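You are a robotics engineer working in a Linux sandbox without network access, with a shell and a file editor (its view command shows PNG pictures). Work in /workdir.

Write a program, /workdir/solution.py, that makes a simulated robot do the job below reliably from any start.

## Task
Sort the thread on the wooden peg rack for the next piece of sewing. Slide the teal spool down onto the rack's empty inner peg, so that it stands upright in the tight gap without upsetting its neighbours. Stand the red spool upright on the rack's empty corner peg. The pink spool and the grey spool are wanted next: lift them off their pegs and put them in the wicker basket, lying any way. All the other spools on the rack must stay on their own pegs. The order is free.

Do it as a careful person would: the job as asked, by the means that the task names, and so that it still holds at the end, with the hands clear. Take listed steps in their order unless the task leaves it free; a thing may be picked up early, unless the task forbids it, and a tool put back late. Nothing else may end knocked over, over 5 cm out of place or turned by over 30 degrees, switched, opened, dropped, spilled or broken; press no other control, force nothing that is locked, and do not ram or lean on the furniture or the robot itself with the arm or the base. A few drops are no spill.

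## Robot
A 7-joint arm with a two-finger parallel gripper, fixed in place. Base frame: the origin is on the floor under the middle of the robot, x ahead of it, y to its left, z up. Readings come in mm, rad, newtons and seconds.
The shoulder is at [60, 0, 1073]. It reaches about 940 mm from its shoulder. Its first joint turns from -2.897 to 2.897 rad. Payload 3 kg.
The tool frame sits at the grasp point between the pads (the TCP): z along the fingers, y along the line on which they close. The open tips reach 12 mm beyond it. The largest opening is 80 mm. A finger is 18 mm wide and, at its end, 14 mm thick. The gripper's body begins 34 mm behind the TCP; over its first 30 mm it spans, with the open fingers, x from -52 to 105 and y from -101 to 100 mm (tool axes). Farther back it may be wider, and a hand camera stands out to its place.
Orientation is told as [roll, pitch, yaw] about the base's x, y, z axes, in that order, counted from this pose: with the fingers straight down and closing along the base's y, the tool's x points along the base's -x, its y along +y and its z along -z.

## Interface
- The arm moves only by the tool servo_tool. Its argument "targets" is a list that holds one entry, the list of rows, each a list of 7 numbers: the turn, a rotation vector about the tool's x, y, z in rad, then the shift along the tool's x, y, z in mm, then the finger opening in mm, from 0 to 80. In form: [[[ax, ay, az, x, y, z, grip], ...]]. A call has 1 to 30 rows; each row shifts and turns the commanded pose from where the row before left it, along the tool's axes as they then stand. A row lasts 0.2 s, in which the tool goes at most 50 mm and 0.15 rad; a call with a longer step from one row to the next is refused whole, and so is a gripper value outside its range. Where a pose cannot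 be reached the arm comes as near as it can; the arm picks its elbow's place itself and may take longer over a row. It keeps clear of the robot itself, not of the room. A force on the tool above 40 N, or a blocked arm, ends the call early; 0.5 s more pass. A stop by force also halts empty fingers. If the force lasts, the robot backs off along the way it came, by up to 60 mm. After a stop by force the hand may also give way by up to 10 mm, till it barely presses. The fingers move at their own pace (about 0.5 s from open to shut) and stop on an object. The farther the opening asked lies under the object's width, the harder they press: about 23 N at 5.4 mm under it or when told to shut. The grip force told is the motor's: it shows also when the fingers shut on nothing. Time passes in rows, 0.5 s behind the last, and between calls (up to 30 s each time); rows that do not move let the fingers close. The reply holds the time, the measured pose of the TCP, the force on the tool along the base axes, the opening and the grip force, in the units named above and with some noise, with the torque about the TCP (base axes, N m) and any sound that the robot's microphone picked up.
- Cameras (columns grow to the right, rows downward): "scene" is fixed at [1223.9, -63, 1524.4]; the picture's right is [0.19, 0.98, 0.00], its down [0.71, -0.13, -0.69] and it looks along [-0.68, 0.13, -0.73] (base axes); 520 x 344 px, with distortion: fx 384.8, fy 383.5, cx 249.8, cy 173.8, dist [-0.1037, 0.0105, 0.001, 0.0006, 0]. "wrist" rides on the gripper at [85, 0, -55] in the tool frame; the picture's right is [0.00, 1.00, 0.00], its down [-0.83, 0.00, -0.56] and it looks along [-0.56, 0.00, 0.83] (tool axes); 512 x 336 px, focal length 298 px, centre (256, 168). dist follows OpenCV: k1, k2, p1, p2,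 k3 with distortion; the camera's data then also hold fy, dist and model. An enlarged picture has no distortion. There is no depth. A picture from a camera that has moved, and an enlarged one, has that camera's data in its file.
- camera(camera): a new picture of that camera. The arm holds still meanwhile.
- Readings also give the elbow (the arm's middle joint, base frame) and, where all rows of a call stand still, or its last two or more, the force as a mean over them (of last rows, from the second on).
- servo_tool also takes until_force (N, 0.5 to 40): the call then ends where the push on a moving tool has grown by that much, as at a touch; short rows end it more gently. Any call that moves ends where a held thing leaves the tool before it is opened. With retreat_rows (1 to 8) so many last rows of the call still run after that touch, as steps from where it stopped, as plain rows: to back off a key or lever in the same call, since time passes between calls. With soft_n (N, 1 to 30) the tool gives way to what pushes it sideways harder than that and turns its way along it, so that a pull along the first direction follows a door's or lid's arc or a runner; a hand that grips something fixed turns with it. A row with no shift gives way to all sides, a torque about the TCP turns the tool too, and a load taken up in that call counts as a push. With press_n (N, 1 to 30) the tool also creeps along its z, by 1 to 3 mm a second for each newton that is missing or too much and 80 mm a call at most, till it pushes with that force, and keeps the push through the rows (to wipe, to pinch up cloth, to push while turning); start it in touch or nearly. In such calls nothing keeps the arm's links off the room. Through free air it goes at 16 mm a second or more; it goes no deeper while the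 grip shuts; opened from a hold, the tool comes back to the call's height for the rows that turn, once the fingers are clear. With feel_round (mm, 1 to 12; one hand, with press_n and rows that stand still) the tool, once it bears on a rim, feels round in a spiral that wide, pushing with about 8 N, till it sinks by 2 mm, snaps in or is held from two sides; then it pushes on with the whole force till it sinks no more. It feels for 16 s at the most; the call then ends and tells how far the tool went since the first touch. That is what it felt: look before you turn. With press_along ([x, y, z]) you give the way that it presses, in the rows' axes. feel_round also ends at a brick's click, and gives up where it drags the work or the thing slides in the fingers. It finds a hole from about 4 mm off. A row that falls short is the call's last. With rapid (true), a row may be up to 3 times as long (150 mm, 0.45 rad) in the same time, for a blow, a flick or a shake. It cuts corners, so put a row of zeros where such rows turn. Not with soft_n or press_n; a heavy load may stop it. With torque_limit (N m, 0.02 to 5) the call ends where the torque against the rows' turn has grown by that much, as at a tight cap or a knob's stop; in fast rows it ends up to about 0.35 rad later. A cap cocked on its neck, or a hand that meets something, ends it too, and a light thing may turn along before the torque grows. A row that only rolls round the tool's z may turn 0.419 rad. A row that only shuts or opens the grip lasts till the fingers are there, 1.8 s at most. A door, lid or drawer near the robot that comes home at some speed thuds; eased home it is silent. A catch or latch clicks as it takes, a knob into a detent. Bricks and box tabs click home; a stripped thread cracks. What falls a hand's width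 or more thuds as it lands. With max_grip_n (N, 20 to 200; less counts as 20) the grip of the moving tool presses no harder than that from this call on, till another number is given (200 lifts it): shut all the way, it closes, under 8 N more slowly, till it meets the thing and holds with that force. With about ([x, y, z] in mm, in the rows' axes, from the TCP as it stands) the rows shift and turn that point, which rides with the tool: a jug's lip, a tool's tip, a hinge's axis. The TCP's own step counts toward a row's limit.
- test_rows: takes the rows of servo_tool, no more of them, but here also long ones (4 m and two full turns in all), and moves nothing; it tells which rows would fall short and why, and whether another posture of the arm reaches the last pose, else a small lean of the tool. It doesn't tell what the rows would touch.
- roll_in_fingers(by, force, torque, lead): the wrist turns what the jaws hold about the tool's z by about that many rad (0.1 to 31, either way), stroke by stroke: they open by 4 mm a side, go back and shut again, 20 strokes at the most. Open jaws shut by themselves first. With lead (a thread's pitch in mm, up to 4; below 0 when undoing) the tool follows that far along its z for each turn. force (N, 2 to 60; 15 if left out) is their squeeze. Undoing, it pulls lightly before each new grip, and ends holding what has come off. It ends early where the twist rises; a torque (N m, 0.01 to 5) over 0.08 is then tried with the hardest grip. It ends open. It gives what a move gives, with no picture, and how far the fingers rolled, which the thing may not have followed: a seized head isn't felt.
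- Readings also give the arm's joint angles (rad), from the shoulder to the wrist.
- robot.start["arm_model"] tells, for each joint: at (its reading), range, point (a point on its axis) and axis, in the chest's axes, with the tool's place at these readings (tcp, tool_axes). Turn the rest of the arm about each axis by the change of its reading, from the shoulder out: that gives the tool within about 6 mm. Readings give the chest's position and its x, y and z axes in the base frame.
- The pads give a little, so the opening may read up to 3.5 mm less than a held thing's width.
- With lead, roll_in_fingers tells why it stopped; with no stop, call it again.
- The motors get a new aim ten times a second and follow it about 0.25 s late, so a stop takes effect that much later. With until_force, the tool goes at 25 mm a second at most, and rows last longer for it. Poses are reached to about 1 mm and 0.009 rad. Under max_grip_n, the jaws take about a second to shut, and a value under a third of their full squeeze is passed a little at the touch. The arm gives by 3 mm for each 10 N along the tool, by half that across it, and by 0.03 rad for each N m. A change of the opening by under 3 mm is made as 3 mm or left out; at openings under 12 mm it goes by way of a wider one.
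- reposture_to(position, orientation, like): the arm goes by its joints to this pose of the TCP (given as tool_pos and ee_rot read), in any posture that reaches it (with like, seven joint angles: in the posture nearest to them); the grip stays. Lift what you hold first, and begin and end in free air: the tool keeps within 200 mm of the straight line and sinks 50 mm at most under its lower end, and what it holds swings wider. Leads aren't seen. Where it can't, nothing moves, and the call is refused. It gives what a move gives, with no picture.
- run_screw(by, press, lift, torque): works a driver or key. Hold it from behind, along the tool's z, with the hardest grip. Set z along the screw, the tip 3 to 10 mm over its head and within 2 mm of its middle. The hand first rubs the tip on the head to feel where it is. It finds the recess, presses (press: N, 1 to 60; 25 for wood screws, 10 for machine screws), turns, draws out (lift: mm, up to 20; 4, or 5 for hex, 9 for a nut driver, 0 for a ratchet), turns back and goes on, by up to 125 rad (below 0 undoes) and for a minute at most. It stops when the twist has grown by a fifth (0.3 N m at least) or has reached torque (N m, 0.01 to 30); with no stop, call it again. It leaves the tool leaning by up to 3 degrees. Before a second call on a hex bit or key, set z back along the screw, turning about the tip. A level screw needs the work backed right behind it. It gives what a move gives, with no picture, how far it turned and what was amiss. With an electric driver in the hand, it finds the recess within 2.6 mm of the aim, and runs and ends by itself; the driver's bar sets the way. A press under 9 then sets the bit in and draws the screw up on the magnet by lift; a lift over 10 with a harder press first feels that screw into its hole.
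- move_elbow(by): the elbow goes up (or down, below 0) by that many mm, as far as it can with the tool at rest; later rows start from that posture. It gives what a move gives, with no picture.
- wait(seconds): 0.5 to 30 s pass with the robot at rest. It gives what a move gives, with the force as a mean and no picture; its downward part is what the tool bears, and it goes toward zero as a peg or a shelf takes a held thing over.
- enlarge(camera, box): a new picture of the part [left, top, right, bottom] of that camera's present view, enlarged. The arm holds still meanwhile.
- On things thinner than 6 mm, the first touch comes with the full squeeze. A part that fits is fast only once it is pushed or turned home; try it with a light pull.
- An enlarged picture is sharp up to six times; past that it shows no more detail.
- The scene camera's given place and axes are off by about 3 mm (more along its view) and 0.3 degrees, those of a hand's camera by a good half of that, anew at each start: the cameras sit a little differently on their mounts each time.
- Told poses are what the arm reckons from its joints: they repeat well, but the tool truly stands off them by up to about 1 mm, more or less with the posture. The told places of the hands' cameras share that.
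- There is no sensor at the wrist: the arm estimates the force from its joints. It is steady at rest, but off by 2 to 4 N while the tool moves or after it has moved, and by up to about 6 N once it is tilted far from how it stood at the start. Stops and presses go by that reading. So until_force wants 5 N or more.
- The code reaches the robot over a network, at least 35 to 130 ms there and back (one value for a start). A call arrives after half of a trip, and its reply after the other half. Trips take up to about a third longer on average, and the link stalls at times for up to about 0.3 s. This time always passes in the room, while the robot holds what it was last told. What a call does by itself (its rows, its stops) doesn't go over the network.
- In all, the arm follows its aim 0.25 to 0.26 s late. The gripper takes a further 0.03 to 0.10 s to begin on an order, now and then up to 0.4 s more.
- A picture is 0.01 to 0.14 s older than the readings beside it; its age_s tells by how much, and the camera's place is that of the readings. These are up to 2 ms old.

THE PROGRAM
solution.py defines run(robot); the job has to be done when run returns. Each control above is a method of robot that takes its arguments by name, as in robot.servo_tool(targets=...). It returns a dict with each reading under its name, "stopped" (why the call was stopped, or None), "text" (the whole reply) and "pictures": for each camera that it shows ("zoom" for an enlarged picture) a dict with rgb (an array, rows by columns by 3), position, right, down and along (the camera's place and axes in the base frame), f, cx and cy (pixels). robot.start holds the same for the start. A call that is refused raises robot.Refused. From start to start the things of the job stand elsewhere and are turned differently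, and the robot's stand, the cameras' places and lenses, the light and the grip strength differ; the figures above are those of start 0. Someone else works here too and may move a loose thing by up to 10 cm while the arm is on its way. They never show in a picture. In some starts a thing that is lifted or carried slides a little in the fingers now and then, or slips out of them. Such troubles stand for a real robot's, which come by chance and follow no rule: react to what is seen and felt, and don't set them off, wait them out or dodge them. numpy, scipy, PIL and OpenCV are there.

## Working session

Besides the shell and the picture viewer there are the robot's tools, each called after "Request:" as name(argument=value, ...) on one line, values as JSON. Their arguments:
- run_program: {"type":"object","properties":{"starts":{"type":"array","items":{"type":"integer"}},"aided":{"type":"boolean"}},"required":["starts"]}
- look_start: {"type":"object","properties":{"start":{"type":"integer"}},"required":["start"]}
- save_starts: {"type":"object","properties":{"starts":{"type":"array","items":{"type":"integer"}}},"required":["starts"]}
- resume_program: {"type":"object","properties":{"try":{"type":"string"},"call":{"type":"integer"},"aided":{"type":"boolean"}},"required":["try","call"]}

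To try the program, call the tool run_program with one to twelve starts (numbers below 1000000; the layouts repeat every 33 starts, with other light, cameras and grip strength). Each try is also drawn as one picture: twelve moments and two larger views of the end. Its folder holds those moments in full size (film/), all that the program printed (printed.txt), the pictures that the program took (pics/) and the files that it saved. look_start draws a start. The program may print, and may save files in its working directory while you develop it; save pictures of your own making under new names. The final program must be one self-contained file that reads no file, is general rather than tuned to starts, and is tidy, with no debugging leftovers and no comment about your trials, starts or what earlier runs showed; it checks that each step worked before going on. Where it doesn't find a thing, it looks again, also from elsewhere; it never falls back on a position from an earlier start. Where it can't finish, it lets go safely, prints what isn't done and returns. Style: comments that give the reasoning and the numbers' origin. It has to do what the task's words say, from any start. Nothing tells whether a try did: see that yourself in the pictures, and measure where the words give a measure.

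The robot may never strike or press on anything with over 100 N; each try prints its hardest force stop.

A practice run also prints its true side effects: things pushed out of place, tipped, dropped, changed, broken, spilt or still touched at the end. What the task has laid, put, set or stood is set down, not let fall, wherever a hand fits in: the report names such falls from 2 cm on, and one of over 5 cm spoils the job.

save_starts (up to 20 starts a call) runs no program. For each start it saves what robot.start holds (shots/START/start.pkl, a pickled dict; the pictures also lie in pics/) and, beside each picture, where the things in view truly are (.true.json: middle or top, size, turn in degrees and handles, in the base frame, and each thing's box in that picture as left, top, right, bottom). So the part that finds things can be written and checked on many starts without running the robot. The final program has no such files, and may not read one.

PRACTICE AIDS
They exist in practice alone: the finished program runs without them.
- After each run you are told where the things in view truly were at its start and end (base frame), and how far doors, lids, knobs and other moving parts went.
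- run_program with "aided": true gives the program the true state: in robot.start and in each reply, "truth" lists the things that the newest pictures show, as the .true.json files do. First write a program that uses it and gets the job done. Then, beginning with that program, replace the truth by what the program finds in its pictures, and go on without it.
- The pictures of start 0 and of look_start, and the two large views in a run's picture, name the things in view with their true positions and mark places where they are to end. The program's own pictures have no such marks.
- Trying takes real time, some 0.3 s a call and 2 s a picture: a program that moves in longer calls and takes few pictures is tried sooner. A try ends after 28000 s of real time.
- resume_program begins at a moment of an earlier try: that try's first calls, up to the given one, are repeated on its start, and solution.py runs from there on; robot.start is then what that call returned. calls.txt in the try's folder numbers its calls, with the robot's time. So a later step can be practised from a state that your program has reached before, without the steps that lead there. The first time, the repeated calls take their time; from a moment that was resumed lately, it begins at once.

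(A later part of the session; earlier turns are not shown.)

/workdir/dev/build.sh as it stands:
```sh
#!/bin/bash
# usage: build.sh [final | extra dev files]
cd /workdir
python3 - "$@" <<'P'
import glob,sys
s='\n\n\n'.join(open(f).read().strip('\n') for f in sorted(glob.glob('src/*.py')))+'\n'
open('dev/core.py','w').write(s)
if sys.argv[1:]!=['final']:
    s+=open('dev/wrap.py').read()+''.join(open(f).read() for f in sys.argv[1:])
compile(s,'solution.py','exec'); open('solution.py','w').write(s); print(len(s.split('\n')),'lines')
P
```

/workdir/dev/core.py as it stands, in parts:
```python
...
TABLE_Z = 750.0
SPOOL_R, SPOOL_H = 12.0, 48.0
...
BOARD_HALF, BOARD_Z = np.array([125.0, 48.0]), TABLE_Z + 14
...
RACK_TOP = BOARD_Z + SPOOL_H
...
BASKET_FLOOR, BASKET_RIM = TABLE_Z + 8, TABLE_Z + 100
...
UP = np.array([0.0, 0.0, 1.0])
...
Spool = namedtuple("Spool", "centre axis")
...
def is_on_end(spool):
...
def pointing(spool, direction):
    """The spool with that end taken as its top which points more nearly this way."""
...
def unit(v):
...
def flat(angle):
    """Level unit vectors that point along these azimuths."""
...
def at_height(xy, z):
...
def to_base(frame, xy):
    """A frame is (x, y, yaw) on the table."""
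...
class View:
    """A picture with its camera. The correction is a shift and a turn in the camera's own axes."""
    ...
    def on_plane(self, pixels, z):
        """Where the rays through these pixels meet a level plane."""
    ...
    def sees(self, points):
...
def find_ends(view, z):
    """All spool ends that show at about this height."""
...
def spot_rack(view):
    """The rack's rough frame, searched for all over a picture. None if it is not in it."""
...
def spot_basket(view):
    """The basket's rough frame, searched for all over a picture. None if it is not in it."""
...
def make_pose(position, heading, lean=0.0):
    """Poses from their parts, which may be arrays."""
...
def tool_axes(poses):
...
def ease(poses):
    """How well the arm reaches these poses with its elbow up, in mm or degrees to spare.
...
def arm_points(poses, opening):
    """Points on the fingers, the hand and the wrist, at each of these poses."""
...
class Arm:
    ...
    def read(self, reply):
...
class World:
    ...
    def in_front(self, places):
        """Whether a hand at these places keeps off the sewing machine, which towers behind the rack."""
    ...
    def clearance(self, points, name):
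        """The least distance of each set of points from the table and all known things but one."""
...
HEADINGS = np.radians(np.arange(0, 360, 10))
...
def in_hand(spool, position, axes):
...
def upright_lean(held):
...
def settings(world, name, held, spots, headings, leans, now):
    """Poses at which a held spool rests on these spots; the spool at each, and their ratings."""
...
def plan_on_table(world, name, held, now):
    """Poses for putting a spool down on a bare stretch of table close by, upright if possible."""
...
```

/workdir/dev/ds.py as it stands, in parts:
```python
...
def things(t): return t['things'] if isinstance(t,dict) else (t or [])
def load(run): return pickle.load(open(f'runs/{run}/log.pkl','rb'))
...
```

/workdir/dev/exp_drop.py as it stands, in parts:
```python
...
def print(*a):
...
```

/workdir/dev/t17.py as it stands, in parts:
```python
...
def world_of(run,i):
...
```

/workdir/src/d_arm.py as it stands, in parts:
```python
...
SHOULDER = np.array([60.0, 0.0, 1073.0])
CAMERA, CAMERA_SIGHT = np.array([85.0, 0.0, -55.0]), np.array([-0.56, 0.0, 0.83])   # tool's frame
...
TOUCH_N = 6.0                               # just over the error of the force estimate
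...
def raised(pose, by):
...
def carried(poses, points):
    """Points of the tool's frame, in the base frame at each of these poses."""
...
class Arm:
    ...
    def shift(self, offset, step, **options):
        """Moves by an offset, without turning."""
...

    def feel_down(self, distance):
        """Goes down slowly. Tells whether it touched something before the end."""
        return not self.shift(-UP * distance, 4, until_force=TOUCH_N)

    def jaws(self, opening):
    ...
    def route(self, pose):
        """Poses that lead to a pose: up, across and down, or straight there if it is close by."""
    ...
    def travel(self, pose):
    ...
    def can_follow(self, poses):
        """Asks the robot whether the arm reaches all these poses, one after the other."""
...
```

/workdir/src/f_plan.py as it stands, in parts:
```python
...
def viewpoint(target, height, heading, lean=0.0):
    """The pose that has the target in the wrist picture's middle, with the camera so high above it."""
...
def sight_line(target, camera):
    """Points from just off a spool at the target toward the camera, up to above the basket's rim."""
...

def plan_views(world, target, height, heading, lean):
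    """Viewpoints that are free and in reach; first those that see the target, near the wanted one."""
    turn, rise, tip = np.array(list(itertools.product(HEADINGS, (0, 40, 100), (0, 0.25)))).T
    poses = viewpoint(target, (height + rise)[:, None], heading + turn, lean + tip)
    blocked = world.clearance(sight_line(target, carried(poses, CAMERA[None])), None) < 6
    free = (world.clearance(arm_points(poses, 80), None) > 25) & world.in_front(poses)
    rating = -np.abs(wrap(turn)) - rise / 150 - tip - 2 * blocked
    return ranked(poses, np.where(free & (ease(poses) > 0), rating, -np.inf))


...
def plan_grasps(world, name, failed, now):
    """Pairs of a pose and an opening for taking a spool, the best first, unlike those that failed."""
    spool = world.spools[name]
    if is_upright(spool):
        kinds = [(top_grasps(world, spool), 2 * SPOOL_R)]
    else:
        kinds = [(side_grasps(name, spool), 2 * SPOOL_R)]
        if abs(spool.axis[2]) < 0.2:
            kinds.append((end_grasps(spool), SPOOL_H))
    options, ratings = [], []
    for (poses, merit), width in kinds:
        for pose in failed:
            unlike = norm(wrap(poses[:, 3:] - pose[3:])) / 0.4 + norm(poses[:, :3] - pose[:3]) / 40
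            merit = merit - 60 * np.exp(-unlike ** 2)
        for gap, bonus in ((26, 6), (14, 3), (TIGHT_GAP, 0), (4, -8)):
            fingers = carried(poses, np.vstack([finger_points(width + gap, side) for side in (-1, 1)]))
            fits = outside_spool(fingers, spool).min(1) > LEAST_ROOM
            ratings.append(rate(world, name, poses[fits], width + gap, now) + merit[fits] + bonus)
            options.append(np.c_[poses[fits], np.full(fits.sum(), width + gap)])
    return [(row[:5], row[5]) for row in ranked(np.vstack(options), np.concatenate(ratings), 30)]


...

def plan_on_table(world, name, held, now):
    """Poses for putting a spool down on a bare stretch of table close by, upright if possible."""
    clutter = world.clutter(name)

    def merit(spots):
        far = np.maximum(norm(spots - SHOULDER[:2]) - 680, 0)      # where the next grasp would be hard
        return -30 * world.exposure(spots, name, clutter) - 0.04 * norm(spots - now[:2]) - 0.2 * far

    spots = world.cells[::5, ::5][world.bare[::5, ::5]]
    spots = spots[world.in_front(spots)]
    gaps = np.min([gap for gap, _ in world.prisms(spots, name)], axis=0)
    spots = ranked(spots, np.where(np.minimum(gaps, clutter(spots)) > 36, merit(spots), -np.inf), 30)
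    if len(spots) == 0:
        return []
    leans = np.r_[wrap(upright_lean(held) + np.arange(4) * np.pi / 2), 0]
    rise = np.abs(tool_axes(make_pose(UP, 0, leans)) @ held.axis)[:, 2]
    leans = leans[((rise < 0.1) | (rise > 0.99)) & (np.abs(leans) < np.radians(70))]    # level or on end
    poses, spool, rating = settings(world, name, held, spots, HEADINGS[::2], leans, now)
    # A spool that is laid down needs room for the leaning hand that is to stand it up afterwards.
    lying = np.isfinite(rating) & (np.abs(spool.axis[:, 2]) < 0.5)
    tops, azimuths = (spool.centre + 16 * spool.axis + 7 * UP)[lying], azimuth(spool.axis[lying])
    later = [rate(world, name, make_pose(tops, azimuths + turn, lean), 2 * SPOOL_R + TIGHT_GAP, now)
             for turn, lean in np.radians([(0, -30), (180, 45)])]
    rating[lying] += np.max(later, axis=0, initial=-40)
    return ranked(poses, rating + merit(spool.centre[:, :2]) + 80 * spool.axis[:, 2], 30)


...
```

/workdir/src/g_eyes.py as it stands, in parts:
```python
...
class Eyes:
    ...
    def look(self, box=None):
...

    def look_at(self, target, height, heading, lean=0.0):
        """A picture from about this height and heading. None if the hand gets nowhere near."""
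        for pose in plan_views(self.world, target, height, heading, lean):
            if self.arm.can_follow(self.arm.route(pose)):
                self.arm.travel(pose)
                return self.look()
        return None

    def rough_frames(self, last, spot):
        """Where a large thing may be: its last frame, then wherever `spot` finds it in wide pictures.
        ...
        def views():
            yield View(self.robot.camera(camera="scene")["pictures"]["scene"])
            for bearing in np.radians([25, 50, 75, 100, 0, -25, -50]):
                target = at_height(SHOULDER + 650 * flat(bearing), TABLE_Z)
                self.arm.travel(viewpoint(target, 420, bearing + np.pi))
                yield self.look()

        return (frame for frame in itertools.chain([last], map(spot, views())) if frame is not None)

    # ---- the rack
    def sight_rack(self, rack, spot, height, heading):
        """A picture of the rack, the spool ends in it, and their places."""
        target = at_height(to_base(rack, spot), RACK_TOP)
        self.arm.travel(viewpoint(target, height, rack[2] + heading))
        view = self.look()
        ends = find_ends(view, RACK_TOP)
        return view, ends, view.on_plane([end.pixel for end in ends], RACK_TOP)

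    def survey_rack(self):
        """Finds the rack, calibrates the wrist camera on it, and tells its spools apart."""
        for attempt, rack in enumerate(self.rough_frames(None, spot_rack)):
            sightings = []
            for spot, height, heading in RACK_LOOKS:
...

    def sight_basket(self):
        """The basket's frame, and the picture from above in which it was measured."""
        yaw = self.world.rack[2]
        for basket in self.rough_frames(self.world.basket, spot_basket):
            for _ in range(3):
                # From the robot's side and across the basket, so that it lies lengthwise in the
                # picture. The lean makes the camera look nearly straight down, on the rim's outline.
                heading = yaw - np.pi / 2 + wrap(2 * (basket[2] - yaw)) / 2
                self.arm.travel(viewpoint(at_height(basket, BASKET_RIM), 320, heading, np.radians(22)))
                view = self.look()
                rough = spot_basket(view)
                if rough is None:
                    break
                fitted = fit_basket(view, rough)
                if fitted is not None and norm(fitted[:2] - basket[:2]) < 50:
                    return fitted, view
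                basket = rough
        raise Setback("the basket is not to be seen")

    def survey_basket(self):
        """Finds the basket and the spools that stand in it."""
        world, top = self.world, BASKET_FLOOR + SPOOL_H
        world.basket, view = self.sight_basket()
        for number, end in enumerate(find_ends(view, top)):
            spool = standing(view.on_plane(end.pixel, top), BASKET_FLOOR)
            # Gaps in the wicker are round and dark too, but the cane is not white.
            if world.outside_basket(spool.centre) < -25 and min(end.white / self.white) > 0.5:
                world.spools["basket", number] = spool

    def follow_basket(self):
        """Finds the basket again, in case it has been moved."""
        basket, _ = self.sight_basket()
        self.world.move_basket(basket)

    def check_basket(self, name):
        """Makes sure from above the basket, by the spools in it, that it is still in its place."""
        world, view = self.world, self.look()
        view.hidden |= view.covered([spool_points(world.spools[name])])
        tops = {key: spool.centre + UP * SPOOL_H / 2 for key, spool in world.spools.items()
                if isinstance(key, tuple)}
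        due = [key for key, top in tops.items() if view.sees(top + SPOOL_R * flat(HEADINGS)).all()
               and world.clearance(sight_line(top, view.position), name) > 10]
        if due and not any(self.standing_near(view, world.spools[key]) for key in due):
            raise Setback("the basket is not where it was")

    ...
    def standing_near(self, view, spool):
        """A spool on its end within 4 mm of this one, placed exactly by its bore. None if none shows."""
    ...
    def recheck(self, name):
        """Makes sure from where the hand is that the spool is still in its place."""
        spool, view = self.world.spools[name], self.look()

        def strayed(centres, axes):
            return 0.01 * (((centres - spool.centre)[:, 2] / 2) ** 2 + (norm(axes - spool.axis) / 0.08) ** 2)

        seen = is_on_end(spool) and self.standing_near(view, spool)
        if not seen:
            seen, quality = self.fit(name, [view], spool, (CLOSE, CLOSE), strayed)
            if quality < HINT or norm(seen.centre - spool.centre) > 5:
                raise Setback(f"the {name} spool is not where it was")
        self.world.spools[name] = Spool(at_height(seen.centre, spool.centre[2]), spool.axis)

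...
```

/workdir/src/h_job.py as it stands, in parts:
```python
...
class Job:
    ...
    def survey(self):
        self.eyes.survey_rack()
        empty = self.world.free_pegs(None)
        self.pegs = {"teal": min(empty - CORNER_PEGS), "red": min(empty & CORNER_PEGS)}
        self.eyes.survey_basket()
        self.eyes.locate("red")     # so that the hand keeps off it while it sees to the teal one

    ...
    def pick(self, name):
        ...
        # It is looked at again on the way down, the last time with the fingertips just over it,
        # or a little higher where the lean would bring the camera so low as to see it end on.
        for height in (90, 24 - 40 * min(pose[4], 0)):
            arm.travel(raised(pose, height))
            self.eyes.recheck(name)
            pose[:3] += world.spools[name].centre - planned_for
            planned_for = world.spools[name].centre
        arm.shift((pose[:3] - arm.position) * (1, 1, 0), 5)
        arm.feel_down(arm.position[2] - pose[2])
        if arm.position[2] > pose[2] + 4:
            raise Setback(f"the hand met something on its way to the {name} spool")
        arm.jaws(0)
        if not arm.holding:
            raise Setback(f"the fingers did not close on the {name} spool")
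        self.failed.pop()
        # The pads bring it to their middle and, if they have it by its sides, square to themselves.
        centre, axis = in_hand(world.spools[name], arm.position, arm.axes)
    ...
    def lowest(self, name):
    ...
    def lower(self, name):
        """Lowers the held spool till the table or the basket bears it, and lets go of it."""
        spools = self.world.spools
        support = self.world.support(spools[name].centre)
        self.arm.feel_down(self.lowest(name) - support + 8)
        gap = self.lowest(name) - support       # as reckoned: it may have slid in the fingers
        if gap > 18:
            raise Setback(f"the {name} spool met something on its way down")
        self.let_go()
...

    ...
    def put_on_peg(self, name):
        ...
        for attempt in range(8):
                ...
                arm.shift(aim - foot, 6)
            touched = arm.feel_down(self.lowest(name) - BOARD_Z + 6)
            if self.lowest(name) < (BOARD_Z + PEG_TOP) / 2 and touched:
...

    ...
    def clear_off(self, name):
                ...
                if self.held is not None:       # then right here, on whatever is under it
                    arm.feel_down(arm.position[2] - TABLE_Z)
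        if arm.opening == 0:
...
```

```bash
cd /workdir; grep -v "follow_\|sight_\|look_at\|PIC\|fit_basket\|^recheck\|^locate\|    fit\|shift/send.*pick\|spot_spools" runs/023_start34/notes.txt | awk '/DROP grey/{f=1} f' | head -40 | grep -v "pick/travel\|pick/shift\|^pick\|^carry\|pick/feel" | cut -c1-200
```

```text
DROP grey 33 101 [-77.16, -108.47] 812.9
  #242 mv sort/move_spool/put_in_basket/jaws/send 368.7 [613.1, 72.1, 812.7] F [-0.1, -0.8, 1.6] g 29.6 0.1 
  #243 mv sort/move_spool/put_in_basket/jaws/send 369.7 [613.1, 72.0, 812.7] F [-0.1, -0.9, 1.5] g 0.0 22.6 
  #244 mv sort/clear_off/let_go/jaws/send 370.6 [613.1, 72.0, 812.7] F [-0.1, -0.8, 1.5] g 8.0 0.1 
  #245 mv sort/clear_off/let_go/shift/send 372.6 [612.8, 72.4, 873.0] F [1.3, -1.3, -1.6] g 8.0 0.0 
  #246 mv sort/clear_off/shift/send 373.9 [612.4, 71.9, 940.0] F [2.0, -0.2, 0.8] g 8.0 0.1 
inspect grey S([613.1  72.  774. ] [0.0, 0.0, 1.0]) -> S([612.4  72.5 774. ] [0.0, 0.0, 1.0]) 
  #262 mv sort/move_spool/pick/jaws/send 392.0 [612.1, 73.2, 793.1] F [0.4, -1.5, 3.1] g 22.8 33.3 
  #264 mv ve_spool/put_in_basket/carry/follow/send 399.8 [518.7, 260.1, 849.1] F [0.2, 0.2, -0.7] g 21.8 33.0 
  #265 mv ve_spool/put_in_basket/carry/follow/send 406.4 [311.3, 349.8, 869.7] F [2.5, -0.7, 2.0] g 21.8 32.9 
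  #266 mv ve_spool/put_in_basket/carry/follow/send 409.6 [242.8, 359.4, 913.6] F [0.7, -1.4, -1.1] g 21.8 33.0 
standing_near S([302.2 352.1 782. ] [0.0, 0.0, 1.0]) -> S([301.7 353.  782. ] [0.0, 0.0, 1.0]) 
check_basket grey -> None 
  #268 mv put_in_basket/lower/feel_down/shift/send 412.1 [242.6, 359.7, 886.1] F [1.8, -0.4, 0.7] g 21.8 32.9 stopped in row 9: the force on the tool changed by as much as was aske
lower SETBACK the grey spool met something on its way down
  #270 mv clear_off/put_on_table/carry/follow/send 420.2 [153.6, 527.5, 889.6] F [1.1, -0.7, 1.5] g 21.8 33.2 
  #271 mv clear_off/put_on_table/carry/follow/send 424.8 [124.4, 649.9, 812.6] F [0.7, -1.5, 0.4] g 21.6 33.0 
  #272 mv /put_on_table/lower/feel_down/shift/send 426.8 [125.2, 650.3, 792.3] F [1.0, 0.7, 2.7] g 21.6 33.5 stopped in row 7: the force on the tool changed by as much as was aske
  #273 mv _off/put_on_table/lower/let_go/jaws/send 428.0 [125.3, 650.3, 792.3] F [1.1, 0.9, 2.2] g 29.6 0.1 
  #274 mv off/put_on_table/lower/let_go/shift/send 429.9 [124.6, 649.8, 852.2] F [0.4, -0.3, 0.0] g 29.6 0.0 
lower grey -> None 
  #275 mv sort/clear_off/shift/send 431.5 [124.6, 650.5, 940.2] F [1.4, 0.7, -0.8] g 29.6 0.0 
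inspect grey S([125.3 650.4 774. ] [-0.002, -0.003, 1.0]) -> S([124.5 646.7 774. ] [0.0, 0.0, 1.0]) 
  #291 mv sort/move_spool/pick/jaws/send 453.1 [124.6, 645.9, 792.4] F [0.7, 1.5, 2.8] g 22.6 32.9 
  #293 mv ve_spool/put_in_basket/carry/follow/send 460.9 [230.3, 487.7, 913.2] F [-0.9, -0.7, 0.8] g 22.6 32.5 
  #294 mv ve_spool/put_in_basket/carry/follow/send 466.0 [243.1, 359.6, 913.2] F [-0.7, 0.9, 1.3] g 22.2 33.3 
standing_near S([302.2 352.1 782. ] [0.0, 0.0, 1.0]) -> S([301.5 352.9 782. ] [0.0, 0.0, 1.0]) 
```

```bash
cd /workdir; cat dev/t17.py | head -40; grep -n "^268\|^ *268" -A3 runs/023_start34/calls.txt | cut -c1-300; grep -n "#29[5-9]" runs/023_start34/notes.txt | cut -c1-200; grep -n "#9[0-9] \|#10[0-2] " runs/023_start35/notes.txt | cut -c1-200; python3 - <<'P'
import pickle
M=pickle.load(open('runs/023_start34/moves.pkl','rb'))
for m in M:
    if 409<m['t']<413: print(m)
P
```

```text
exec(open('dev/ds.py').read())
def world_of(run,i):
    e=load(run)[i]; w=World(); w.rack=e['rack']; w.basket=e['basket']; w.spools={k:Spool(*s) for k,s in e['spools'].items()}
    w.bare=cv2.imread(f'runs/{run}/bare.png',0)>0; return w
if __name__=='__main__':
  for run in ('012_start3','012_start0'):
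    w=world_of(run,14); now=make_pose([500,300,900],3.0)
    for lean in range(-30,50,10):
        L=np.radians(lean); R=tool_axes(make_pose([0,0,0],0.0,L))
        for short in (6,8):
            held=in_hand(Spool(np.array([0,0,-short*1.]),np.array([1.,0,0])),np.zeros(3),R)
            t=time.time(); p=plan_in_basket(w,'pink',held,now)
            print(run,lean,short,len(p),len(p) and (to_frame(w.basket,p[0]),np.degrees(p[0,4]),w.clearance(arm_points(p[:1],32),'pink')),'%.1fs'%(time.time()-t))
    held=Spool(np.array([0,0,9.]),np.array([0,1.,0])); p=plan_in_basket(w,'pink',held,now); print('ends',len(p),len(p) and (to_frame(w.basket,p[0]),np.degrees(p[0,4]),w.clearance(arm_points(p[:1],56),'pink')))
268:268 412.1 s servo_tool
269-269 413.7 s test_rows
270-270 420.2 s servo_tool
271-271 424.8 s servo_tool
386:  #295 PIC 89 sort/move_spool/put_in_basket/check_basket/look
389:  #296 mv put_in_basket/lower/feel_down/shift/send 472.2 [241.9, 358.5, 812.3] F [0.1, 0.2, 1.8] g 21.4 33.3 stopped in row 28: the force on the tool changed by as much as was ask
390:  #297 mv ool/put_in_basket/lower/let_go/jaws/send 473.1 [241.9, 358.5, 812.3] F [-0.1, 0.3, 1.5] g 29.4 0.0 
391:  #298 mv ol/put_in_basket/lower/let_go/shift/send 475.1 [241.9, 358.3, 872.3] F [1.0, 0.0, -0.3] g 29.4 0.0 
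393:  #299 mv w_basket/sight_basket/travel/follow/send 477.2 [289.9, 368.8, 1086.7] F [0.1, 0.2, -2.3] g 29.4 0.2 
115:  #90 PIC 31 sort/locate/inspect/look_at/look
116:  #91 PIC 32 sort/locate/inspect/zoom/look
124:  #93 mv sort/move_spool/pick/travel/follow/send 147.1 [714.6, -139.8, 862.8] F [1.1, 0.9, -0.3] g 49.5 0.0 
125:  #94 PIC 33 sort/move_spool/pick/recheck/look
128:  #95 mv sort/move_spool/pick/travel/follow/send 148.3 [715.4, -139.8, 796.6] F [-0.5, -1.6, -0.3] g 49.5 0.1 
129:  #96 PIC 34 sort/move_spool/pick/recheck/look
132:  #97 mv sort/move_spool/pick/shift/send 149.4 [716.0, -139.2, 795.7] F [-2.0, -0.2, -1.4] g 49.5 0.0 
133:  #98 mv ort/move_spool/pick/feel_down/shift/send 151.2 [716.2, -139.3, 773.0] F [-0.9, -1.0, 0.2] g 49.5 0.0 
134:  #99 mv sort/move_spool/pick/jaws/send 152.3 [715.8, -139.8, 773.2] F [-0.3, -0.3, 0.2] g 21.3 27.8 
136:  #101 mv ove_spool/put_on_table/carry/follow/send 156.5 [716.5, -139.4, 793.6] F [-0.1, 0.1, 0.6] g 21.3 28.1 
138:  #102 mv /put_on_table/lower/feel_down/shift/send 158.7 [717.1, -139.4, 772.7] F [-0.7, 0.5, 2.3] g 21.3 28.7 stopped in row 7: the force on the tool changed by as much as was aske
{'stopped': None, 't': 409.6, 'tool_pos': [242.8, 359.4, 913.6], 'ee_rot': [0.002, 0.002, 0.862], 'force': [0.7, -1.4, -1.1], 'torque': [-0.04, 0.13, -0.22], 'grip_width': 21.8, 'grip_force': 33.0, 'joint angles': [-0.934, 0.33, 1.96, 2.684, -0.511, 0.653, 0.606], 'elbow': [165.0, -13.0, 1381.9], "joints allow a turn about the tool's z of": [1.571, -4.712], 'chest position': [-0.0, 0.1, 1073.0], 'chest axes': [[1.0, -0.0001, 0.0], [0.0001, 1.0, -0.0001], [0.0, 0.0001, 1.0]]}
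{'stopped': "stopped in row 9: the force on the tool changed by as much as was asked; the commanded pose now lies on the row's line, as far along as the tool got", 't': 412.1, 'tool_pos': [242.6, 359.7, 886.1], 'ee_rot': [0.002, 0.002, 0.862], 'force': [1.8, -0.4, 0.7], 'torque': [0.03, 0.26, -0.06], 'grip_width': 21.8, 'grip_force': 32.9, 'joint angles': [-0.78, 0.215, 1.808, 2.7, -0.417, 0.531, 0.534], 'elbow': [151.1, 22.9, 1386.2], "joints allow a turn about the tool's z of": [1.745, -4.712], 'chest position': [-0.0, 0.2, 1073.0], 'chest axes': [[1.0, 0.0, 0.0], [0.0, 1.0, -0.0001], [0.0, 0.0001, 1.0]], 'stopped in row 9': "the force on the tool changed by as much as was asked; the commanded pose now lies on the row's line, as far along as the tool got"}
```

```bash
cd /workdir; cat > dev/t23.py <<'P'
exec(open('dev/t17.py').read().split("if __name__")[0])
run='023_start35'; w=world_of(run,34); e=load(run)[34]
print(w.spools['teal'], e['p'], np.round(e['R'],2))
now=make_pose([715.8,-139.8,773.2],np.arctan2(e['R'][0,1],-e['R'][1,1]),np.arctan2(e['R'][2,0],-e['R'][2,2])); print(now, np.degrees(now[3:]))
held=in_hand(w.spools['teal'],now[:3],tool_axes(now)); held=Spool(held.centre*(1,0,1),unit(held.axis*(1,0,1))); print(held, np.degrees(upright_lean(held)))
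p=plan_on_table(w,'teal',held,now); print(np.c_[p[:,:3],np.degrees(p[:,3:])].round()[:8])
spots=np.array([[720,-130.],[600,-50],[560,0],[650,-60],[500,100]])
poses,sp,r=settings(w,'teal',held,spots,HEADINGS[::2],np.array([upright_lean(held)]),now)
for k in range(len(spots)):
    s=slice(18*k,18*k+18); print(spots[k], r[s].round(), ease(poses[s]).round(), w.clearance(arm_points(poses[s],32),'teal').round(),sep='\n  ')
cv2.imwrite('dev/t.png',cv2.resize(w.bare[260:400,140:330].astype(np.uint8)*255,None,fx=4,fy=4,interpolation=0))
P
python3 dev/t23.py
```

```text
Spool(centre=array([ 723.9, -126.4,  761. ]), axis=array([ 0.5,  0.9, -0. ])) [ 715.4 -139.8  796.6] [[-0.5 -0.9 -0. ]
 [-0.9  0.5  0. ]
 [-0.   0.  -1. ]]
[ 715.8 -139.8  773.2   -2.1   -0. ] [-120.2   -0.1]
Spool(centre=array([-15.6,  -0. ,  12.2]), axis=array([-1., -0.,  0.])) -91.20110746622335
[[ 717. -139.  774.  240.   -1.]
 [ 717. -139.  775.  240.    0.]
 [ 762. -135.  774.  320.   -1.]
 [ 762. -135.  775.  320.    0.]
 [ 787. -110.  774.  320.   -1.]
 [ 787. -110.  775.  320.    0.]
 [ 737. -160.  775.  320.    0.]
 [ 737. -160.  774.  320.   -1.]]
[ 720. -130.]
  [-inf -inf -inf -inf -inf -inf -inf -inf -inf -inf -inf -inf -inf -inf -inf -inf -inf -inf]
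  [-217. -184. -182. -184. -200.  -66.  -51.  -54.  -53.  -53.  -54.  -50. -138. -198. -183. -182. -189. -219.]
  [-103. -103. -103. -103. -103. -103. -103. -103. -103. -103. -103. -103. -103. -103. -103. -103. -103. -103.]
[600. -50.]
  [-inf -inf -inf -inf -inf -inf -inf -inf -inf -inf -inf -inf -inf -inf -inf -inf -inf -inf]
  [-180. -182. -184. -206. -219. -226.  -67.  -70.  -71.  -70.  -71.  -69. -110. -224. -213. -196. -183. -180.]
  [-103. -103. -103. -103. -103. -103. -103. -103. -103. -103. -103. -103. -103. -103. -103. -103. -103. -103.]
[560.   0.]
  [-inf -inf -inf -inf -inf -inf -inf -inf -inf -inf -inf -inf -inf -inf -inf -inf -inf -inf]
  [-181. -182. -195. -210. -222. -231.  -79.  -75.  -77.  -76.  -77.  -75.  -79. -231. -222. -210. -195. -182.]
  [-103. -103. -103. -103. -103. -103. -103. -103. -103. -103. -103. -103. -103. -103. -103. -103. -103. -103.]
[650. -60.]
  [-inf -inf -inf -inf -inf -inf -inf -inf -inf -inf -inf -inf -inf -inf -inf -inf -inf -inf]
  [-179. -181. -183. -193. -212. -217.  -61.  -64.  -64.  -63.  -64.  -62.  -74. -216. -203. -184. -182. -179.]
  [-103. -103. -103. -103. -103. -103. -103. -103. -103. -103. -103. -103. -103. -103. -103. -103. -103. -103.]
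[500. 100.]
  [-inf -inf -inf -inf -inf -inf -inf -inf -inf -inf -inf -inf -inf -inf -inf -inf -inf -inf]
  [-193. -191. -200. -210. -221. -231. -239.  -81.  -83.  -84.  -83.  -83.  -80. -238. -234. -224. -213. -203.]
  [-103. -103. -103. -103. -103. -103. -103. -103. -103. -103. -103. -103. -103. -103. -103. -103. -103. -103.]
```

```bash
cd /workdir; cat >> dev/t23.py <<'P'
print('----')
import inspect as I
src=I.getsource(plan_on_table) if False else open('src/f_plan.py').read().split('def plan_on_table')[1].split('\n\n\n')[0]
src='def pot'+src.replace("    rating[lying] +=","    dbg.update(locals()); dbg['r0']=rating.copy()\n    rating[lying] +=")
dbg={}; exec(src); pot(w,'teal',held,now)
print(dbg['spots'].tolist()); print(dbg['merit'](dbg['spots']).round(1))
L=dbg['lying']; P=dbg['poses'][L]; lt=np.array(dbg['later']); r0=dbg['r0'][L]
for h in np.unique(P[:,3]):
    m=P[:,3]==h; print(round(np.degrees(h)), m.sum(), r0[m].max().round(), lt[:,m].max(1).round(), (r0[m]+lt[:,m].max(0)).max().round())
P
python3 dev/t23.py | sed -n '/----/,$p'
```

```text
----
[[725.0, -125.0], [725.0, -100.0], [725.0, -150.0], [725.0, -75.0], [750.0, -100.0], [750.0, -75.0], [750.0, -125.0], [700.0, -75.0], [625.0, -25.0], [650.0, -25.0], [775.0, -75.0], [600.0, 0.0], [650.0, -50.0], [675.0, -50.0], [625.0, 0.0], [575.0, 25.0], [625.0, -50.0], [775.0, -100.0], [600.0, 25.0], [550.0, 50.0], [725.0, -175.0], [600.0, -25.0], [700.0, -150.0], [575.0, 50.0], [575.0, 0.0], [750.0, -150.0], [525.0, 75.0], [550.0, 75.0], [525.0, 100.0], [500.0, 125.0]]
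[-12.5 -12.8 -16.1 -16.4 -16.5 -17.9 -19.6 -20.9 -21.9 -22.9 -23.  -23.1 -23.7 -23.8 -24.2 -24.3 -25.  -25.3 -25.4 -25.4 -25.5 -26.3 -26.4 -26.6 -27.1 -27.3 -27.3 -27.6 -27.8 -27.8]
0 19 19.0 [-11. -inf] -6.0
20 2 7.0 [-inf -inf] -inf
80 34 21.0 [6. 1.] 22.0
100 28 23.0 [9. 9.] 29.0
120 26 24.0 [7. 4.] 24.0
140 24 24.0 [ -8. -inf] 15.0
160 28 24.0 [-inf -inf] -inf
180 38 24.0 [-inf -inf] -inf
200 48 24.0 [-inf -inf] -inf
220 54 24.0 [-inf -inf] -inf
240 58 25.0 [-inf  13.] 35.0
260 56 25.0 [ -7. -inf] 15.0
280 42 24.0 [ 11. -inf] 34.0
300 34 24.0 [ 11. -inf] 34.0
320 26 24.0 [ 15. -inf] 39.0
340 28 24.0 [ 13. -inf] 36.0
```

```bash
cd /workdir; python3 - <<'P'
def sub(f,a,b):
    s=open(f).read(); assert s.count(a)==1,(f,a,s.count(a)); open(f,'w').write(s.replace(a,b))
g='src/g_eyes.py'
sub(g,'''    def look_at(self, target, height, heading, lean=0.0):
        """A picture from about this height and heading. None if the hand gets nowhere near."""
        for pose in plan_views(self.world, target, height, heading, lean):
            if self.arm.can_follow(self.arm.route(pose)):
                self.arm.travel(pose)
                return self.look()
        return None
''','''    def look_from(self, poses):
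        """A picture from the first of these poses that the arm reaches. None if there is none."""
        for pose in poses:
            if self.arm.can_follow(self.arm.route(pose)):
                self.arm.travel(pose)
                return self.look()
        return None

    def look_at(self, target, height, heading, lean=0.0):
        """A picture from about this height and heading, also from down among other things."""
        return self.look_from(plan_views(self.world, target, height, heading, lean))

    def overlook(self, target, height, heading, lean=0.0):
        """A picture from high over everything, taken a little nearer to the robot if it has to be."""
        inward = unit(at_height(SHOULDER - target, 0))
        poses = viewpoint(target + np.c_[[0, 40, 80]] * inward, height, heading, lean)
        return self.look_from(poses if self.world.rack is None else poses[self.world.in_front(poses)])
''')
sub(g,'''                target = at_height(SHOULDER + 650 * flat(bearing), TABLE_Z)
                self.arm.travel(viewpoint(target, 420, bearing + np.pi))
                yield self.look()

        return (frame for frame in itertools.chain([last], map(spot, views())) if frame is not None)
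''','''                yield self.overlook(at_height(SHOULDER + 650 * flat(bearing), TABLE_Z), 420, bearing + np.pi)

        frames = itertools.chain([last], (spot(view) for view in views() if view))
        return (frame for frame in frames if frame is not None)
''')
sub(g,'''        target = at_height(to_base(rack, spot), RACK_TOP)
        self.arm.travel(viewpoint(target, height, rack[2] + heading))
        view = self.look()
        ends = find_ends(view, RACK_TOP)
        return view, ends, view.on_plane([end.pixel for end in ends], RACK_TOP)

    def survey_rack(self):
        """Finds the rack, calibrates the wrist camera on it, and tells its spools apart."""
        for attempt, rack in enumerate(self.rough_frames(None, spot_rack)):
''','''        view = self.overlook(at_height(to_base(rack, spot), RACK_TOP), height, rack[2] + heading)
        ends = find_ends(view, RACK_TOP) if view else []
        return view, ends, np.reshape([view.on_plane(end.pixel, RACK_TOP) for end in ends], (-1, 2))

    def survey_rack(self, scene):
        """Finds the rack, calibrates the wrist camera on it, and tells its spools apart."""
        for attempt, rack in enumerate(self.rough_frames(spot_rack(scene), spot_rack)):
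''')
sub(g,'''    def sight_basket(self):
        """The basket's frame, and the picture from above in which it was measured."""
        yaw = self.world.rack[2]
        for basket in self.rough_frames(self.world.basket, spot_basket):
''','''    def sight_basket(self, last):
        """The basket's frame, and the picture from above in which it was measured."""
        yaw = self.world.rack[2]
        for basket in self.rough_frames(last, spot_basket):
''')
sub(g,'''                self.arm.travel(viewpoint(at_height(basket, BASKET_RIM), 320, heading, np.radians(22)))
                view = self.look()
                rough = spot_basket(view)
''','''                view = self.overlook(at_height(basket, BASKET_RIM), 320, heading, np.radians(22))
                rough = view and spot_basket(view)
''')
sub(g,'''    def survey_basket(self):''','''    def survey_basket(self, scene):''')
sub(g,"world.basket, view = self.sight_basket()","world.basket, view = self.sight_basket(spot_basket(scene))")
sub(g,"basket, _ = self.sight_basket()","basket, _ = self.sight_basket(self.world.basket)")
sub(g,'''        seen = is_on_end(spool) and self.standing_near(view, spool)
        if not seen:
''','''        seen = is_on_end(spool) and self.standing_near(view, spool)
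        if not seen and not in_sight(self.world, name, spool, view.position):
            return
        if not seen:
''')
sub(g,'''        """Makes sure from where the hand is that the spool is still in its place."""''',
'''        """Makes sure from where the hand is that the spool is in its place, unless it is hidden."""''')
sub(g,'''        tops = {key: spool.centre + UP * SPOOL_H / 2 for key, spool in world.spools.items()
                if isinstance(key, tuple)}
        due = [key for key, top in tops.items() if view.sees(top + SPOOL_R * flat(HEADINGS)).all()
               and world.clearance(sight_line(top, view.position), name) > 10]
        if due and not any(self.standing_near(view, world.spools[key]) for key in due):
''','''        due = [spool for key, spool in world.spools.items() if isinstance(key, tuple)
               and view.sees(spool.centre + UP * SPOOL_H / 2 + SPOOL_R * flat(HEADINGS)).all()
               and in_sight(world, name, spool, view.position)]
        if due and not any(self.standing_near(view, spool) for spool in due):
''')
f='src/f_plan.py'
sub(f,'''def plan_views(''','''def in_sight(world, name, spool, camera):
    """Whether nothing, the named spool aside, stands between the camera and a spool's upper part."""
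    top = spool.centre + pointing(spool, UP).axis * abs(spool.axis[2]) * SPOOL_H / 2
    return world.clearance(sight_line(top, camera), name) > 10


def plan_views(''')
sub(f,'''            merit = merit - 60 * np.exp(-unlike ** 2)
''','''            merit = merit - 60 * np.exp(-unlike ** 2)
        merit = merit + 6 * in_sight(world, name, spool, carried(raised(poses, 60), CAMERA[None]))
''')
sub(f,'''             for turn, lean in np.radians([(0, -30), (180, 45)])]
    rating[lying] += np.max(later, axis=0, initial=-40)
''','''             for turn, lean in np.radians([(0, -30), (180, 53)])]
    rating[lying] += np.max(later, axis=0, initial=-40)
    # Laying it down just the way it lay would be no step forward.
    rating[lying] -= 25 * (spool.axis[lying] @ tool_axes(now) @ held.axis > 0.97)
''')
h='src/h_job.py'
sub(h,'''        self.eyes.survey_rack()
''','''        scene = View(self.robot.start["pictures"]["scene"])     # later on the arm hides more of it
        self.eyes.survey_rack(scene)
''')
sub(h,"self.eyes.survey_basket()","self.eyes.survey_basket(scene)")
d='src/d_arm.py'
sub(d,'''    def feel_down(self, distance):
        """Goes down slowly. Tells whether it touched something before the end."""
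        return not self.shift(-UP * distance, 4, until_force=TOUCH_N)
''','''    def feel_down(self, z, slack=0.0):
        """Goes down slowly to a height, or up to `slack` mm lower. Tells whether it touched something.

        The force estimate gives a false alarm now and then, so an early stop has to happen twice.
        """
        for _ in range(2):
            touched = not self.shift(UP * (z - slack - self.aim[0][2]), 4, until_force=TOUCH_N)
            if self.position[2] < z + 4:
                break
        return touched
''')
sub(h,"arm.feel_down(arm.position[2] - pose[2])","arm.feel_down(pose[2])")
sub(h,"self.arm.feel_down(self.lowest(name) - support + 8)","self.arm.feel_down(self.arm.position[2] - self.lowest(name) + support, 8)")
sub(h,"touched = arm.feel_down(self.lowest(name) - BOARD_Z + 6)","touched = arm.feel_down(arm.position[2] - self.lowest(name) + BOARD_Z, 6)")
sub(h,"arm.feel_down(arm.position[2] - TABLE_Z)","arm.feel_down(TABLE_Z)")
P
grep -n "feel_down" src/*.py
```

```text
src/d_arm.py:169:    def feel_down(self, z, slack=0.0):
src/h_job.py:49:        arm.feel_down(pose[2])
src/h_job.py:102:        self.arm.feel_down(self.arm.position[2] - self.lowest(name) + support, 8)
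src/h_job.py:137:            touched = arm.feel_down(arm.position[2] - self.lowest(name) + BOARD_Z, 6)
src/h_job.py:161:                    arm.feel_down(TABLE_Z)
```

```bash
cd /workdir; python3 - <<'P'
def sub(f,a,b):
    s=open(f).read(); assert s.count(a)==1,(f,a,s.count(a)); open(f,'w').write(s.replace(a,b))
sub('src/d_arm.py','''            if self.position[2] < z + 4:
''','''            if self.position[2] < z + 4 or (self.opening == 0 and not self.holding):
''')
P
dev/build.sh dev/exp_drop.py
```

```text
1827 lines
```

Request:
run_program(starts=[33,35,36,38,39,40], aided=true)

```text
start 33: the program ran to its end; ended at 419 s after 288 calls; force stops 0; side effects: none; picture: runs/024_start33/film.png
truly, at the start (base frame, mm): thread spool middle [838.0, -158.0, 774.0], turned -86.0 degrees; front free rack peg top [776.0, 97.0, 764.0], turned -45.0 degrees; thread spool middle [595.0, 182.0, 774.0], turned 101.0 degrees; back free rack peg top [723.0, 214.0, 764.0], turned -45.0 degrees; thread spool middle [691.0, 182.0, 788.0], turned -165.0 degrees; sewing basket middle [354.0, 431.0, 800.0], turned 123.0 degrees; thread spool middle [832.0, 40.0, 788.0], turned 35.0 degrees; thread spool middle [747.0, 125.0, 788.0], turned -85.0 degrees; thread spool middle [804.0, 69.0, 788.0], turned -5.0 degrees; thread spool middle [356.0, 456.0, 782.0], turned 80.0 degrees; thread spool middle [372.0, 382.0, 782.0], turned 33.0 degrees; stubby screwdriver middle [444.0, 600.0, 766.0], turned 127.0 degrees; lint brush middle [484.0, 633.0, 753.0], turned -31.0 degrees
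truly, at the end (base frame, mm): thread spool middle [776.0, 98.0, 788.0], turned -117.0 degrees; front free rack peg top [776.0, 98.0, 764.0], turned -45.0 degrees; thread spool middle [724.0, 215.0, 788.0], turned -178.0 degrees; back free rack peg top [723.0, 215.0, 764.0], turned -45.0 degrees; thread spool middle [307.0, 412.0, 782.0], turned -14.0 degrees; sewing basket middle [354.0, 431.0, 800.0], turned 123.0 degrees; thread spool middle [412.0, 432.0, 782.0], turned -80.0 degrees; thread spool middle [748.0, 126.0, 788.0], turned -85.0 degrees; thread spool middle [804.0, 70.0, 788.0], turned -5.0 degrees; thread spool middle [372.0, 382.0, 782.0], turned 33.0 degrees; thread spool middle [356.0, 456.0, 782.0], turned 80.0 degrees; stubby screwdriver middle [444.0, 600.0, 766.0], turned 127.0 degrees; lint brush middle [484.0, 633.0, 753.0], turned -31.0 degrees; tailors chalk middle [666.0, 406.0, 753.0], turned -20.0 degrees; empty bobbin middle [652.0, 602.0, 760.0], turned 48.0 degrees; straight stitch foot middle [578.0, 670.0, 756.0], turned -56.0 degrees
truly, parts that move: speed pedal turns from 0 (shut) to 8 (open) degrees: -0 at the start, -0 to -0 on the way, -0 at the end
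All four spools are in their places.

start 35: the program ran to its end; ended at 308 s after 222 calls; force stops 0; side effects: none; picture: runs/024_start35/film.png
truly, at the start (base frame, mm): thread spool middle [592.0, -8.0, 774.0], turned -17.0 degrees; front free rack peg top [670.0, 62.0, 764.0], turned -45.0 degrees; thread spool middle [658.0, -102.0, 774.0], turned 70.0 degrees; back free rack peg top [617.0, 179.0, 764.0], turned -45.0 degrees; thread spool middle [585.0, 147.0, 788.0], turned -165.0 degrees; sewing basket middle [353.0, 325.0, 800.0], turned -45.0 degrees; thread spool middle [726.0, 5.0, 788.0], turned 35.0 degrees; thread spool middle [641.0, 90.0, 788.0], turned -85.0 degrees; thread spool middle [698.0, 34.0, 788.0], turned -5.0 degrees; thread spool middle [357.0, 301.0, 782.0], turned -88.0 degrees; thread spool middle [327.0, 369.0, 782.0], turned -135.0 degrees; tailors chalk middle [560.0, 371.0, 753.0], turned -20.0 degrees; thread spool middle [613.0, 118.0, 788.0], turned -125.0 degrees; thread spool middle [646.0, 151.0, 788.0], turned -5.0 degrees; thread spool middle [674.0, 123.0, 788.0], turned 35.0 degrees; speed pedal middle [714.0, 318.0, 779.0], turned to -0.0 degrees (shut 0.0, open 8.0)
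truly, at the end (base frame, mm): thread spool middle [670.0, 62.0, 788.0], turned -74.0 degrees; front free rack peg top [670.0, 62.0, 764.0], turned -45.0 degrees; thread spool middle [617.0, 179.0, 788.0], turned 42.0 degrees; back free rack peg top [617.0, 179.0, 764.0], turned -45.0 degrees; thread spool middle [422.0, 319.0, 769.0], turned -135.0 degrees; sewing basket middle [353.0, 325.0, 800.0], turned -45.0 degrees; thread spool middle [305.0, 311.0, 782.0], turned -17.0 degrees; thread spool middle [641.0, 90.0, 788.0], turned -85.0 degrees; thread spool middle [698.0, 34.0, 788.0], turned -5.0 degrees; thread spool middle [357.0, 301.0, 782.0], turned -88.0 degrees; thread spool middle [327.0, 369.0, 782.0], turned -135.0 degrees; tailors chalk middle [560.0, 371.0, 753.0], turned -20.0 degrees; stubby screwdriver middle [338.0, 564.0, 766.0], turned 127.0 degrees; thread spool middle [613.0, 118.0, 788.0], turned -125.0 degrees; thread spool middle [646.0, 151.0, 788.0], turned -5.0 degrees; bobbin middle [596.0, 509.0, 760.0], turned 110.0 degrees
truly, parts that move: speed pedal turns from 0 (shut) to 8 (open) degrees: -0 at the start, -0 to -0 on the way, -0 at the end; length dial turns from 0 (shut) to 220 (open) degrees: 110 at the start, 110 to 110 on the way, 110 at the end
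All four spools are in their places.

start 36: the program ran to its end; ended at 329 s after 250 calls; force stops 0; side effects: none; picture: runs/024_start36/film.png
truly, at the start (base frame, mm): thread spool middle [426.0, 414.0, 774.0], turned -6.0 degrees; front free rack peg top [430.0, 517.0, 764.0], turned 0.0 degrees; thread spool middle [365.0, 425.0, 774.0], turned -13.0 degrees; back free rack peg top [310.0, 563.0, 764.0], turned 0.0 degrees; thread spool middle [310.0, 517.0, 788.0], turned -120.0 degrees; sewing basket middle [20.0, 480.0, 800.0], turned 0.0 degrees; thread spool middle [510.0, 517.0, 788.0], turned 80.0 degrees; thread spool middle [390.0, 517.0, 788.0], turned -40.0 degrees; thread spool middle [470.0, 517.0, 788.0], turned 40.0 degrees; thread spool middle [40.0, 465.0, 782.0], turned -43.0 degrees; thread spool middle [-30.0, 492.0, 782.0], turned -90.0 degrees
truly, at the end (base frame, mm): thread spool middle [430.0, 517.0, 788.0], turned -89.0 degrees; front free rack peg top [430.0, 517.0, 764.0], turned 0.0 degrees; thread spool middle [311.0, 564.0, 788.0], turned 39.0 degrees; thread spool middle [20.0, 531.0, 782.0], turned 25.0 degrees; sewing basket middle [20.0, 480.0, 800.0], turned 0.0 degrees; thread spool middle [-10.0, 434.0, 782.0], turned 57.0 degrees; thread spool middle [390.0, 517.0, 788.0], turned -40.0 degrees; thread spool middle [470.0, 517.0, 788.0], turned 40.0 degrees; thread spool middle [-30.0, 492.0, 782.0], turned -90.0 degrees; thread spool middle [40.0, 465.0, 782.0], turned -43.0 degrees; stubby screwdriver middle [-160.0, 638.0, 766.0], turned 172.0 degrees; tailors chalk middle [134.0, 658.0, 753.0], turned 25.0 degrees; lint brush middle [-156.0, 690.0, 753.0], turned 14.0 degrees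; empty bobbin middle [24.0, 784.0, 760.0], turned 124.0 degrees; empty bobbin middle [-14.0, 787.0, 760.0], turned 93.0 degrees; bobbin middle [62.0, 781.0, 760.0], turned 155.0 degrees
truly, parts that move: speed pedal turns from 0 (shut) to 8 (open) degrees: -0 at the start, -0 to -0 on the way, -0 at the end
All four spools are in their places.

start 38: the program ran to its end; ended at 365 s after 256 calls; force stops 0; side effects: none; picture: runs/024_start38/film.png
truly, at the start (base frame, mm): thread spool middle [751.0, -56.0, 774.0], turned 36.0 degrees; front free rack peg top [670.0, 62.0, 764.0], turned -45.0 degrees; thread spool middle [604.0, -87.0, 774.0], turned -96.0 degrees; back free rack peg top [617.0, 179.0, 764.0], turned -45.0 degrees; thread spool middle [585.0, 147.0, 788.0], turned -165.0 degrees; sewing basket middle [271.0, 389.0, 800.0], turned 146.0 degrees; thread spool middle [726.0, 5.0, 788.0], turned 35.0 degrees; thread spool middle [641.0, 90.0, 788.0], turned -85.0 degrees; thread spool middle [698.0, 34.0, 788.0], turned -5.0 degrees
truly, at the end (base frame, mm): thread spool middle [668.0, 61.0, 788.0], turned 70.0 degrees; thread spool middle [617.0, 179.0, 788.0], turned -86.0 degrees; back free rack peg top [617.0, 179.0, 764.0], turned -45.0 degrees; thread spool middle [236.0, 349.0, 782.0], turned -40.0 degrees; sewing basket middle [271.0, 389.0, 800.0], turned 146.0 degrees; thread spool middle [324.0, 413.0, 782.0], turned 30.0 degrees; thread spool middle [641.0, 90.0, 788.0], turned -85.0 degrees; thread spool middle [695.0, 33.0, 788.0], turned -5.0 degrees; thread spool middle [263.0, 413.0, 782.0], turned 103.0 degrees; thread spool middle [306.0, 351.0, 782.0], turned 56.0 degrees; stubby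 screwdriver middle [338.0, 564.0, 766.0], turned 127.0 degrees; lint brush middle [377.0, 598.0, 753.0], turned -31.0 degrees; tailors chalk middle [560.0, 371.0, 753.0], turned -20.0 degrees; empty bobbin middle [546.0, 566.0, 760.0], turned 48.0 degrees; straight stitch foot middle [472.0, 635.0, 756.0], turned -56.0 degrees; empty bobbin middle [571.0, 538.0, 760.0], turned 79.0 degrees
truly, parts that move: speed pedal turns from 0 (shut) to 8 (open) degrees: -0 at the start, -0 to -0 on the way, -0 at the end
All four spools are in their places.

start 39: the program ran to its end; ended at 381 s after 262 calls; force stops 0; side effects: none; picture: runs/024_start39/film.png
truly, at the start (base frame, mm): thread spool middle [499.0, 374.0, 774.0], turned -47.0 degrees; front free rack peg top [430.0, 517.0, 764.0], turned 0.0 degrees; thread spool middle [404.0, 392.0, 774.0], turned -126.0 degrees; back free rack peg top [310.0, 563.0, 764.0], turned 0.0 degrees; thread spool middle [310.0, 517.0, 788.0], turned -120.0 degrees; sewing basket middle [6.0, 431.0, 800.0], turned 3.0 degrees; thread spool middle [510.0, 517.0, 788.0], turned 80.0 degrees; thread spool middle [390.0, 517.0, 788.0], turned -40.0 degrees; thread spool middle [470.0, 517.0, 788.0], turned 40.0 degrees; thread spool middle [27.0, 417.0, 782.0], turned -40.0 degrees; thread spool middle [350.0, 517.0, 788.0], turned -80.0 degrees; thread spool middle [-44.0, 441.0, 782.0], turned -87.0 degrees; thread spool middle [350.0, 563.0, 788.0], turned 40.0 degrees; thread spool middle [390.0, 563.0, 788.0], turned 80.0 degrees
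truly, at the end (base frame, mm): thread spool middle [430.0, 517.0, 788.0], turned -125.0 degrees; front free rack peg top [430.0, 517.0, 764.0], turned 0.0 degrees; thread spool middle [311.0, 563.0, 788.0], turned -158.0 degrees; back free rack peg top [310.0, 563.0, 764.0], turned 0.0 degrees; thread spool middle [75.0, 422.0, 769.0], turned 8.0 degrees; sewing basket middle [6.0, 431.0, 800.0], turned 3.0 degrees; thread spool middle [13.0, 478.0, 782.0], turned 60.0 degrees; thread spool middle [390.0, 517.0, 788.0], turned -40.0 degrees; thread spool middle [470.0, 517.0, 788.0], turned 40.0 degrees; thread spool middle [27.0, 417.0, 782.0], turned -40.0 degrees; thread spool middle [-44.0, 441.0, 782.0], turned -87.0 degrees; tailors chalk middle [134.0, 658.0, 753.0], turned 25.0 degrees; stubby screwdriver middle [-160.0, 638.0, 766.0], turned 172.0 degrees; lint brush middle [-156.0, 690.0, 753.0], turned 14.0 degrees; empty bobbin middle [24.0, 784.0, 760.0], turned 124.0 degrees; bobbin middle [62.0, 781.0, 760.0], turned 155.0 degrees
truly, parts that move: speed pedal turns from 0 (shut) to 8 (open) degrees: -0 at the start, -0 to -0 on the way, -0 at the end
All four spools are in their places.

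start 40: the program ran to its end; ended at 320 s after 236 calls; force stops 0; side effects: none; picture: runs/024_start40/film.png
truly, at the start (base frame, mm): thread spool middle [459.0, 432.0, 774.0], turned 126.0 degrees; front free rack peg top [380.0, 567.0, 764.0], turned 0.0 degrees; thread spool middle [495.0, 506.0, 774.0], turned -70.0 degrees; back free rack peg top [260.0, 613.0, 764.0], turned 0.0 degrees; thread spool middle [260.0, 567.0, 788.0], turned -120.0 degrees; sewing basket middle [11.0, 515.0, 800.0], turned 3.0 degrees; thread spool middle [460.0, 567.0, 788.0], turned 80.0 degrees; thread spool middle [340.0, 567.0, 788.0], turned -40.0 degrees; thread spool middle [420.0, 567.0, 788.0], turned 40.0 degrees; thread spool middle [300.0, 567.0, 788.0], turned -80.0 degrees
truly, at the end (base frame, mm): thread spool middle [380.0, 567.0, 788.0], turned -47.0 degrees; front free rack peg top [380.0, 567.0, 764.0], turned 0.0 degrees; thread spool middle [261.0, 614.0, 788.0], turned 27.0 degrees; back free rack peg top [260.0, 613.0, 764.0], turned 0.0 degrees; thread spool middle [26.0, 561.0, 782.0], turned -69.0 degrees; sewing basket middle [11.0, 515.0, 800.0], turned 3.0 degrees; thread spool middle [124.0, 493.0, 782.0], turned 116.0 degrees; thread spool middle [340.0, 567.0, 788.0], turned -40.0 degrees; thread spool middle [420.0, 567.0, 788.0], turned 40.0 degrees; thread spool middle [32.0, 501.0, 782.0], turned -40.0 degrees; thread spool middle [-39.0, 525.0, 782.0], turned -87.0 degrees; thread spool middle [300.0, 567.0, 788.0], turned -80.0 degrees; thread spool middle [300.0, 613.0, 788.0], turned 40.0 degrees; thread spool middle [340.0, 613.0, 788.0], turned 80.0 degrees; tailors chalk middle [84.0, 708.0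, 753.0], turned 25.0 degrees; thread rack middle [360.0, 590.0, 776.0], turned 0.0 degrees
truly, parts that move: speed pedal turns from 0 (shut) to 8 (open) degrees: -0 at the start, -0 to -0 on the way, -0 at the end
All four spools are in their places.
```

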